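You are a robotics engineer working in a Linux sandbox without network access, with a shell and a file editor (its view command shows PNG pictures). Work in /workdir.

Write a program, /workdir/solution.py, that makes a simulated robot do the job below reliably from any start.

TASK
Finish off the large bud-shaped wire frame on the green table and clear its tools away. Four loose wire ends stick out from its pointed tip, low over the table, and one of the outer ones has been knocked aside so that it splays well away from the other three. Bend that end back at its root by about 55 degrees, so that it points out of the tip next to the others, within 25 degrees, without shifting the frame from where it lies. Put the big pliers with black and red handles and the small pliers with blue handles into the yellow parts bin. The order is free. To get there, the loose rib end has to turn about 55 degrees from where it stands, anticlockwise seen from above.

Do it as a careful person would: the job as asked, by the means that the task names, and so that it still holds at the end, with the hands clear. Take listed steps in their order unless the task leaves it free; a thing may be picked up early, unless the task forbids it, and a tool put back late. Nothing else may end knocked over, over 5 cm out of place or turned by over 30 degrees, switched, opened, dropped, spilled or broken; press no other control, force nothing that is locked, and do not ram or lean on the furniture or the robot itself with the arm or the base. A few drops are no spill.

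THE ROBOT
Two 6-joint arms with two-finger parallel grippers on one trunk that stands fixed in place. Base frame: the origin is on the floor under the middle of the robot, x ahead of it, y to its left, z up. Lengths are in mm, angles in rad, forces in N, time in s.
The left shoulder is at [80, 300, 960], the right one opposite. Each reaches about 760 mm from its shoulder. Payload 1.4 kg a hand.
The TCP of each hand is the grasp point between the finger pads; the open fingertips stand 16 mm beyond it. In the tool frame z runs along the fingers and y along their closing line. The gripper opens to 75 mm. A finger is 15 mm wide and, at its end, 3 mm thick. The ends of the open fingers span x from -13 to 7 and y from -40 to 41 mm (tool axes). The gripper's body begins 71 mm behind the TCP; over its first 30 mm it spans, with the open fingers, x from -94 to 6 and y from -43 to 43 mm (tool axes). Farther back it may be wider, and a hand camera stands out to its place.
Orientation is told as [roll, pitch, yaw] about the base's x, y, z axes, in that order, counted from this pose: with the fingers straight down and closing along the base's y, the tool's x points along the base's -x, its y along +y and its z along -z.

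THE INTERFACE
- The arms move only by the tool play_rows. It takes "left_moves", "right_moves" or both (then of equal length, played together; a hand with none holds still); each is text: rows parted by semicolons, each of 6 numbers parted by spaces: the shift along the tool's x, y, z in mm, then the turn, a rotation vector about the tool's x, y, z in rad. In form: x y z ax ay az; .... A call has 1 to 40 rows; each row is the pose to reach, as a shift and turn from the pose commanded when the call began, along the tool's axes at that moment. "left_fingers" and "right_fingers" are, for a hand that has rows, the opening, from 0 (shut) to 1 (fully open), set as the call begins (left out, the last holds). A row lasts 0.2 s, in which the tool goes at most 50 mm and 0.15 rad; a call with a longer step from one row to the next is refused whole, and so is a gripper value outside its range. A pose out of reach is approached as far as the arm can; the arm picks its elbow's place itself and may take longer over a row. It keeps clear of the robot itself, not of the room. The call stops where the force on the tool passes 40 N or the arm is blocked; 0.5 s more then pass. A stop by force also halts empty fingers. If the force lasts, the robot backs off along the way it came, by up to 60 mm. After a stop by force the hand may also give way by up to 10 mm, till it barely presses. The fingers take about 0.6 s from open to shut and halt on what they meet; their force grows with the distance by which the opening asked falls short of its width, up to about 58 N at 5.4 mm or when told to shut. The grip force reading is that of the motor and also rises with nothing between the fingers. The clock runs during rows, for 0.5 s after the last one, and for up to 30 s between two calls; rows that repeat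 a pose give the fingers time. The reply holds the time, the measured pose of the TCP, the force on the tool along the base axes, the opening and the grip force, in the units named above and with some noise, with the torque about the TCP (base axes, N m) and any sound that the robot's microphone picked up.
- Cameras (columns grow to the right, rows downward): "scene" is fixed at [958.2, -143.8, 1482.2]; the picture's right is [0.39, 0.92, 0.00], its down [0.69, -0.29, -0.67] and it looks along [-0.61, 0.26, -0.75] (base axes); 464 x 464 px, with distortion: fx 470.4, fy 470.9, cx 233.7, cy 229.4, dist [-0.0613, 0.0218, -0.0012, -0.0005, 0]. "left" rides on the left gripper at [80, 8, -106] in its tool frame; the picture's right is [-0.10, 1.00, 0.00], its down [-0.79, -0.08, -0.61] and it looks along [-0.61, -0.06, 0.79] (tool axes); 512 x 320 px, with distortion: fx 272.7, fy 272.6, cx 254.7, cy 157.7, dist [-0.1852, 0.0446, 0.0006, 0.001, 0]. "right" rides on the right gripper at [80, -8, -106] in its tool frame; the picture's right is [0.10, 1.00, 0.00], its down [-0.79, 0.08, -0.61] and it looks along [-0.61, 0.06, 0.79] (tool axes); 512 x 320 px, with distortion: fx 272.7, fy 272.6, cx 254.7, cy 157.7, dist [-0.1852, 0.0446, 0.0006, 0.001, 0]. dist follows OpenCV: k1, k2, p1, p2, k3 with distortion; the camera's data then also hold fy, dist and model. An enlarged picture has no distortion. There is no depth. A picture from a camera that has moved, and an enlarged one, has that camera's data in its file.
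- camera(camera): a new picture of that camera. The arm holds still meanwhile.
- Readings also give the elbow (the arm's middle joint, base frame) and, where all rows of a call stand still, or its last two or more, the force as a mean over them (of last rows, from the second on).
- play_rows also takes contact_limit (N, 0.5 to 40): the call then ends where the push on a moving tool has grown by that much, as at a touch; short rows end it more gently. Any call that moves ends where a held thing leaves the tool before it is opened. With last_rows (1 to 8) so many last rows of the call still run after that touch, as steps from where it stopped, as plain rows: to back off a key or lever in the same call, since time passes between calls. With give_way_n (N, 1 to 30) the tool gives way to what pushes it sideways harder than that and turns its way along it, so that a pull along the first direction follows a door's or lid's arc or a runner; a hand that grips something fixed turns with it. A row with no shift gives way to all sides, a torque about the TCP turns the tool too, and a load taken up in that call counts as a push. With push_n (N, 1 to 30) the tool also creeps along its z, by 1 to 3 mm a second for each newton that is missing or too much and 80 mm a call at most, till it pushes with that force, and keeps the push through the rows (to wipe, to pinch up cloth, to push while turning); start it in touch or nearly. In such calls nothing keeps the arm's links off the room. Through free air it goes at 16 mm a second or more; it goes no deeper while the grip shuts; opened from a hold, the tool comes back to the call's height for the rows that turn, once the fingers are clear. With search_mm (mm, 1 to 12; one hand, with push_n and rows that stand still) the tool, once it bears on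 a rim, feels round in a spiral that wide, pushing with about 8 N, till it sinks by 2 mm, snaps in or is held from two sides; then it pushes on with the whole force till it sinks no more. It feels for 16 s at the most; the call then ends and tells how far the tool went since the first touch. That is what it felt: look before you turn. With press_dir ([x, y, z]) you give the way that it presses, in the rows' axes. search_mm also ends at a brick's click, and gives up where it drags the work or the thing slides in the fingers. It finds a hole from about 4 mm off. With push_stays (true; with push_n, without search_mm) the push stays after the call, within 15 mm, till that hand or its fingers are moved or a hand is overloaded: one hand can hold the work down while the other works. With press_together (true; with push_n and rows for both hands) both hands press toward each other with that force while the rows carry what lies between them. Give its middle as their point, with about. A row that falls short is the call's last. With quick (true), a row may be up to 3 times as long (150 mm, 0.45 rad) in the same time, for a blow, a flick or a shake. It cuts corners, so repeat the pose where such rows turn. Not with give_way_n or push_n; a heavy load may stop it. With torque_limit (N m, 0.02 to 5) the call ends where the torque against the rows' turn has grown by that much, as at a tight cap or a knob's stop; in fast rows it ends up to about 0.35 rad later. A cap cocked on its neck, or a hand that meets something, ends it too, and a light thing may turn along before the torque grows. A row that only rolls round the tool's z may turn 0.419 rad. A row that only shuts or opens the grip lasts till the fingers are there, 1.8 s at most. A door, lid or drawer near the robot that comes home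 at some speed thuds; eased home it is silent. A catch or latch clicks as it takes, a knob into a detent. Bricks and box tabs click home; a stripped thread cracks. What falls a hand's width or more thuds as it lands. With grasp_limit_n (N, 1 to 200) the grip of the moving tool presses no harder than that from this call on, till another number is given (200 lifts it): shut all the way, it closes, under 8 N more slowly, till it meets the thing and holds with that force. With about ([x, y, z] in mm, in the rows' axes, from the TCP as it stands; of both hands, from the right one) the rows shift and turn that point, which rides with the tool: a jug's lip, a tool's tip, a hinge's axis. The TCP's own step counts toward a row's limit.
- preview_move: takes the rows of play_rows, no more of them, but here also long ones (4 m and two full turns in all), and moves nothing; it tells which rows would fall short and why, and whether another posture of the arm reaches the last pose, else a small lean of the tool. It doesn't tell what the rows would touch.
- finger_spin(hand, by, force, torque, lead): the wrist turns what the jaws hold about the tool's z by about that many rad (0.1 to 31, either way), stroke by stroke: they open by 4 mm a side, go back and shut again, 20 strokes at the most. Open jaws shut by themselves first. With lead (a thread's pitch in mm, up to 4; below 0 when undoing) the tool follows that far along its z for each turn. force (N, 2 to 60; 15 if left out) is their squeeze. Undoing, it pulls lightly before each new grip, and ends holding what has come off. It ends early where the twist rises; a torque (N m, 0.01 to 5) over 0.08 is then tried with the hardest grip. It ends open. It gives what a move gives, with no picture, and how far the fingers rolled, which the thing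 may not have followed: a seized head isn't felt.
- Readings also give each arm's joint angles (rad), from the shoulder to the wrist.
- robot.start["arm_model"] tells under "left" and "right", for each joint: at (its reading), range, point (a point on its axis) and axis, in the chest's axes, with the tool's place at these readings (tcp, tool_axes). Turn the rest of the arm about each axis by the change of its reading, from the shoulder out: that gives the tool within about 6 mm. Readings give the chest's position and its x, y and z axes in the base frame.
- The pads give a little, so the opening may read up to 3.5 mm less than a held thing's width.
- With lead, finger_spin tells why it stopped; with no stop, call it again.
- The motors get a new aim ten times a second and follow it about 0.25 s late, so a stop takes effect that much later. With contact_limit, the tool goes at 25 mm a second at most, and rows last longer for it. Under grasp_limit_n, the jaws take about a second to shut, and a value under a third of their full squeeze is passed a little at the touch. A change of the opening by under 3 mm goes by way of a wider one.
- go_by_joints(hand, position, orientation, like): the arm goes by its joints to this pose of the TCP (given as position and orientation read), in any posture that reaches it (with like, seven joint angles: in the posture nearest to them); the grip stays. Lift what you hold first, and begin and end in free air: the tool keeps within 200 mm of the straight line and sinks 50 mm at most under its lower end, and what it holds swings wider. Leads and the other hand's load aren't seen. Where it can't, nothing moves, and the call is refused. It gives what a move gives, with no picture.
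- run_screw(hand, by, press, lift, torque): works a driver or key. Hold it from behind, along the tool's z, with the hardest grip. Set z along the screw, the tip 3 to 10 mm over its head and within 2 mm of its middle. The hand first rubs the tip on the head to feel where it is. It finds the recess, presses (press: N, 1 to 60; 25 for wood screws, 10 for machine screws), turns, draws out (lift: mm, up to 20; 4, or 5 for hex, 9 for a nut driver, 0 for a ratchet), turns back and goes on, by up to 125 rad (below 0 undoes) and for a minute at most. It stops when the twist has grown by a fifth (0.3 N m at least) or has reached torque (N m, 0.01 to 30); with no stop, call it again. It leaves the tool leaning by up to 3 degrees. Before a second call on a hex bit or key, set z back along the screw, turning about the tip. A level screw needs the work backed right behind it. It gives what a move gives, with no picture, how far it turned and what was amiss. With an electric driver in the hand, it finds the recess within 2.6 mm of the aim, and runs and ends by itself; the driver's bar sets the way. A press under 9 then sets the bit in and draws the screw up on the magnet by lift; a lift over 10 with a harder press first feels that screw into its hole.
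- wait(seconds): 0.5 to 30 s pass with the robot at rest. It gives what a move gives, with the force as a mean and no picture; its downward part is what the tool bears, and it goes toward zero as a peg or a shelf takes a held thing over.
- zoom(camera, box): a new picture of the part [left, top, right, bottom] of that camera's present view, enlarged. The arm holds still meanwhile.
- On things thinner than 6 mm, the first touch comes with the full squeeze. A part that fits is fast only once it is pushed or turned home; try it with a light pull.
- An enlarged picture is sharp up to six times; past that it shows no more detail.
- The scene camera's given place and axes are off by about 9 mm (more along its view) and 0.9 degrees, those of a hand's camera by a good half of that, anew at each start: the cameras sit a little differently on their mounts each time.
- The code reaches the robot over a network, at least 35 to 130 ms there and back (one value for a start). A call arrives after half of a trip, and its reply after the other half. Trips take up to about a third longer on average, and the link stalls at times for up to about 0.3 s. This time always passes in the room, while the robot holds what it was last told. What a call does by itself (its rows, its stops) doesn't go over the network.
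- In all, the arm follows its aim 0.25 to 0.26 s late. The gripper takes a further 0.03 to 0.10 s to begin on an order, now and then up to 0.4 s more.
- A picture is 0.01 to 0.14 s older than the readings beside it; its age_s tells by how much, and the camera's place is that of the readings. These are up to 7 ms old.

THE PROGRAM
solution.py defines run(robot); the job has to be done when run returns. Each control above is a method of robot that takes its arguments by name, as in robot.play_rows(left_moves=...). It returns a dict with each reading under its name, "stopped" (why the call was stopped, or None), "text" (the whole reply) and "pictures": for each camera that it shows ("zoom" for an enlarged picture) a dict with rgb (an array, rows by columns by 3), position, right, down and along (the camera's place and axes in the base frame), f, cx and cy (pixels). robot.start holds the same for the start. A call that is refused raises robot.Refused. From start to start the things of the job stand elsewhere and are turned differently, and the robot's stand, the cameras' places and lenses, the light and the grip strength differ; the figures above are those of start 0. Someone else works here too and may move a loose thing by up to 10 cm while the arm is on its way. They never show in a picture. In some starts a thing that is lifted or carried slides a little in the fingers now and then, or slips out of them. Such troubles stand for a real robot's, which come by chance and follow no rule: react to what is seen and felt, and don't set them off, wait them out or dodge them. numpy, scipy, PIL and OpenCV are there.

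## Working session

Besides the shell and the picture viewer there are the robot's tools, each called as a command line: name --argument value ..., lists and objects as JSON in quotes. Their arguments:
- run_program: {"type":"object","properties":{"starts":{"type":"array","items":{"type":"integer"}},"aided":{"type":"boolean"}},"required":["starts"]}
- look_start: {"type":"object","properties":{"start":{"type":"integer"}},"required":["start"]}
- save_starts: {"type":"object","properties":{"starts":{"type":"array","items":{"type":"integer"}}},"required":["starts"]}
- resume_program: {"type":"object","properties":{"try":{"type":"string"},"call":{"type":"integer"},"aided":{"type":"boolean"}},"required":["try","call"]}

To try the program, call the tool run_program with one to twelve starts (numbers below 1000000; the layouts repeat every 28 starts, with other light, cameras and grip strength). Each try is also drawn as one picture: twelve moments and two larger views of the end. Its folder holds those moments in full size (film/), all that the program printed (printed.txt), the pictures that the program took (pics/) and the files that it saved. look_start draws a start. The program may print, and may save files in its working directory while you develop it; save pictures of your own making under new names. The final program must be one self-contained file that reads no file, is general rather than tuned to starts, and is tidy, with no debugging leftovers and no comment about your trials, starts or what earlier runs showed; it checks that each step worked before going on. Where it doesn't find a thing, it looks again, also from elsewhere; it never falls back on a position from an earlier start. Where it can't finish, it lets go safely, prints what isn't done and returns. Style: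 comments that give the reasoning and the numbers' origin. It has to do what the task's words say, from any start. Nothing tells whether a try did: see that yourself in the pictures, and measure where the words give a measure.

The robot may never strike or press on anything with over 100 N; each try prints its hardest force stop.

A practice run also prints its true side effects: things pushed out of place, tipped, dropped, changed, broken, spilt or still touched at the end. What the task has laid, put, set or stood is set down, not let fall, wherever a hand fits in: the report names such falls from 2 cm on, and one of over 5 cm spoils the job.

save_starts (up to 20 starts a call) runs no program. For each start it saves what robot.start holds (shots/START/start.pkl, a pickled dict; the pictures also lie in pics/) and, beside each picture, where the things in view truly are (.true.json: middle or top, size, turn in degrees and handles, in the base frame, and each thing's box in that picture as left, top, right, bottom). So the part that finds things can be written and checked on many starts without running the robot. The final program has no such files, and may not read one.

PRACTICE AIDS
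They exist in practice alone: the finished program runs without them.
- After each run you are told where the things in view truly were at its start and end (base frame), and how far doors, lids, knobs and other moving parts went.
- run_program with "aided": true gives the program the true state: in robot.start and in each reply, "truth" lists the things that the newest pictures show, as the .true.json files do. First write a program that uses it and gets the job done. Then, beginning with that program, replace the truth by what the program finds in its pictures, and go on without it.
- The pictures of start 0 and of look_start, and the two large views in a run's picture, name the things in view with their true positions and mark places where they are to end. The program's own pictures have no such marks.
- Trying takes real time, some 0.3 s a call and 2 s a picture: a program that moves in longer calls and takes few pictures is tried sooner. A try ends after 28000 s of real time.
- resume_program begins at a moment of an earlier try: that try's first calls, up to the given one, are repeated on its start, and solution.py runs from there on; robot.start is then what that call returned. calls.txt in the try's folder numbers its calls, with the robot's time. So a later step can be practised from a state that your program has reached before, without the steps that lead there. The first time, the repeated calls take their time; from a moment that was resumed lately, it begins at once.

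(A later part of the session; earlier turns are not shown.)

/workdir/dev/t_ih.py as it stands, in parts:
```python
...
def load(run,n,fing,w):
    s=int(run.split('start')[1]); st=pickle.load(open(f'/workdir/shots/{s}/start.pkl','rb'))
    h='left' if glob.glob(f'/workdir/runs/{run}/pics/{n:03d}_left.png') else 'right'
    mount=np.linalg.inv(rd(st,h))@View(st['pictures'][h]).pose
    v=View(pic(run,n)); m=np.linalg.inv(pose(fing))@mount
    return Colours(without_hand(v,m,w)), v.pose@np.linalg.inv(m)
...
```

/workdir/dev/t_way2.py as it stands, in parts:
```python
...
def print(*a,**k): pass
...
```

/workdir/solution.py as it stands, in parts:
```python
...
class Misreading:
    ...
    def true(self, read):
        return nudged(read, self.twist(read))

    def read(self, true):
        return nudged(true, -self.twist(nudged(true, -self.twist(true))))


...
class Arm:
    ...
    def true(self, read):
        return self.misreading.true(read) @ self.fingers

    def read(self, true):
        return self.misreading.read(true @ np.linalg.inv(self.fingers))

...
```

```bash
cd /workdir; cmp solution.py dev/final_v2.py && for d in runs/046_* runs/047_*; do cmp -s solution.py $d/solution.py && echo -n "same " || echo -n "DIFF($d) "; done; echo; grep -n "open(\|pickle\|truth\|DBG\|print(" solution.py; grep -n -i "trial\|start [0-9]\|earlier run\|layout" solution.py; cat runs/046_*/printed.txt runs/047_*/printed.txt; python3 - <<'E'
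import json,glob
for s in (22,50,6,34):
    for f in glob.glob(f'/workdir/shots/{s}/pics/*.true.json'):
        for t in json.load(open(f))['things']:
            if t['name'] in('large wire frame','thick wooden mandrel'): print(s,t['name'],t['centre'])
E
ls runs/047_start2039/pics | grep -v zoom | grep png | tr '\n' ' '; grep -n "camera" runs/047_start2039/calls.txt | cut -d: -f2 | tr '\n' ';'
```

```text
same same same same same same same same same same same same 
2259:                print(f"Trouble: {trouble}.")
2264:                print(f"Trouble: {trouble}.")
2268:            print(f"NOT DONE: {failure}.")
Trouble: the left hand was stopped: stopped in row 7 (left hand): the held thing left the tool; the commanded pose is now the measured one.
Trouble: the left arm was stopped on its way: stopped in row 17 (left hand): the held thing left the tool; the commanded pose is now the measured one.
6 thick wooden mandrel [548.0, 480.0, 780.0]
6 large wire frame [744.0, 84.0, 870.0]
6 thick wooden mandrel [548.0, 480.0, 780.0]
6 large wire frame [744.0, 84.0, 870.0]
6 thick wooden mandrel [548.0, 480.0, 780.0]
6 large wire frame [744.0, 84.0, 870.0]
000_left.png 000_right.png 000_scene.png 001_scene.png 036_right.png 043_left.png 054_left.png 058_left.png 073_left.png 078_left.png 101_left.png 109_left.png 116_left.png 120_left.png 124_left.png 131_left.png 134_left.png 162_left.png 169_left.png 172_left.png 185_left.png 192_left.png 211_left.png 1 2.4 s camera;29 56.6 s camera;35 67.8 s camera;43 93.5 s camera;46 98.2 s camera;58 115.1 s camera;62 129.8 s camera;81 162.6 s camera;88 177.6 s camera;94 196.0 s camera;97 201.7 s camera;100 211.8 s camera;106 247.9 s camera;109 252.5 s camera;134 287.8 s camera;140 303.9 s camera;143 309.6 s camera;155 326.7 s camera;161 356.0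 s camera;178 383.3 s camera;
```

View /workdir/runs/047_start2039/film.png

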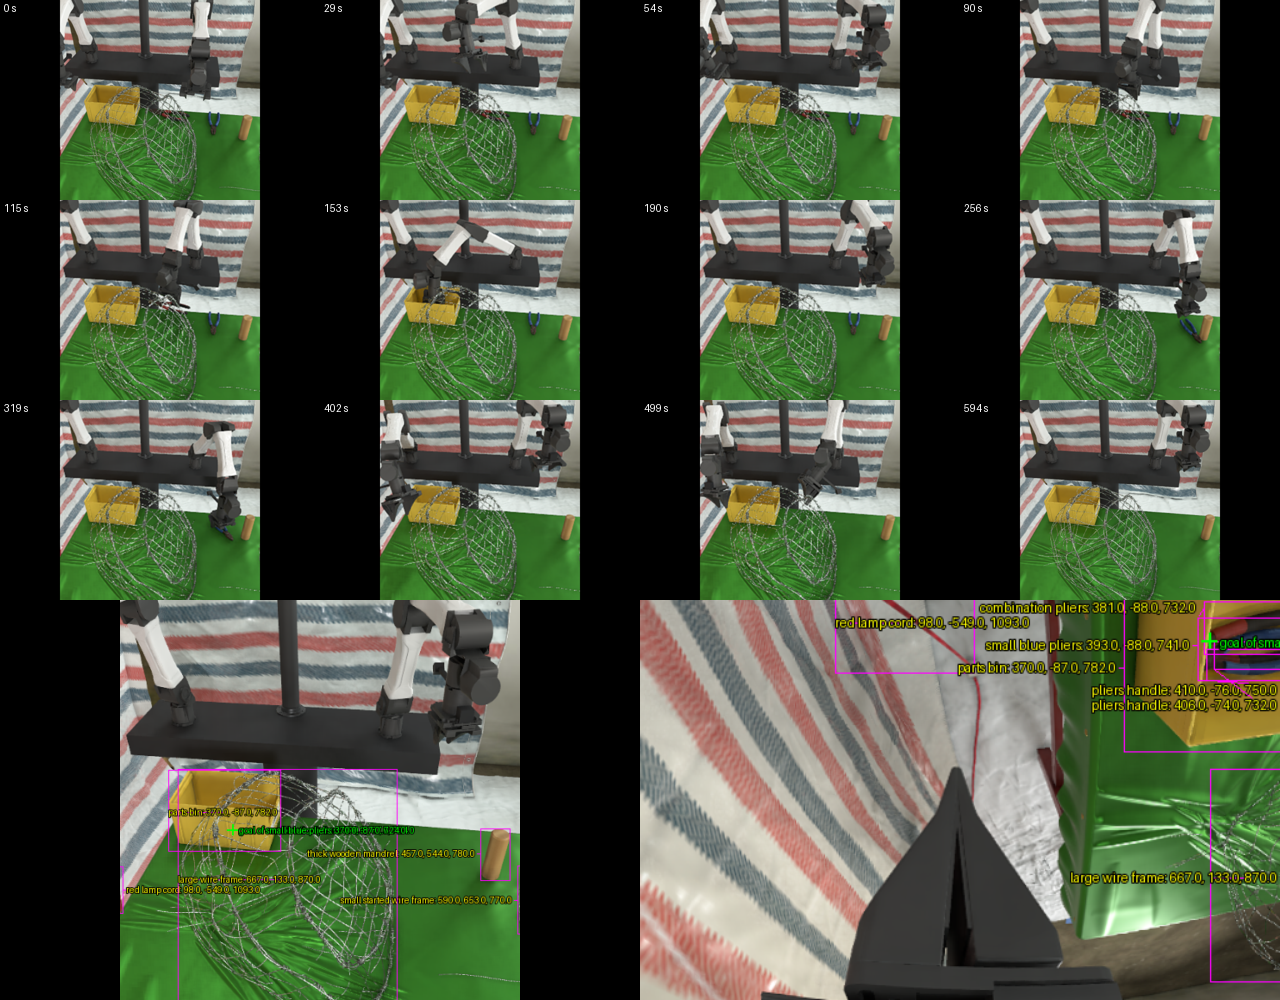

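```bash
cd /workdir; cmp solution.py dev/final_v2.py && echo "same as final_v2"; wc -l solution.py; python3 -c "import ast;ast.parse(open('solution.py').read());print('parses')"; echo '--- file access / truth / debugging leftovers:'; grep -nE "open\(|pickle|imread|imwrite|np\.load|np\.save|truth|\.json|TODO|DEBUG|debug" solution.py; echo '--- mentions of trials/starts:'; grep -niE "\btrial|\bstart [0-9]|earlier run|practice|\btries\b" solution.py; echo '--- imports'; grep -nE "^(import|from) " solution.py; ls -d */ | head -30
```

```text
same as final_v2
2268 solution.py
parses
--- file access / truth / debugging leftovers:
--- mentions of trials/starts:
--- imports
18:from itertools import product
20:import cv2
21:import numpy as np
22:from scipy import ndimage
23:from scipy.linalg import block_diag
24:from scipy.spatial import ConvexHull, cKDTree
25:from scipy.spatial.transform import Rotation
__pycache__/
dev/
pics/
runs/
shots/
start0/
viz/
```

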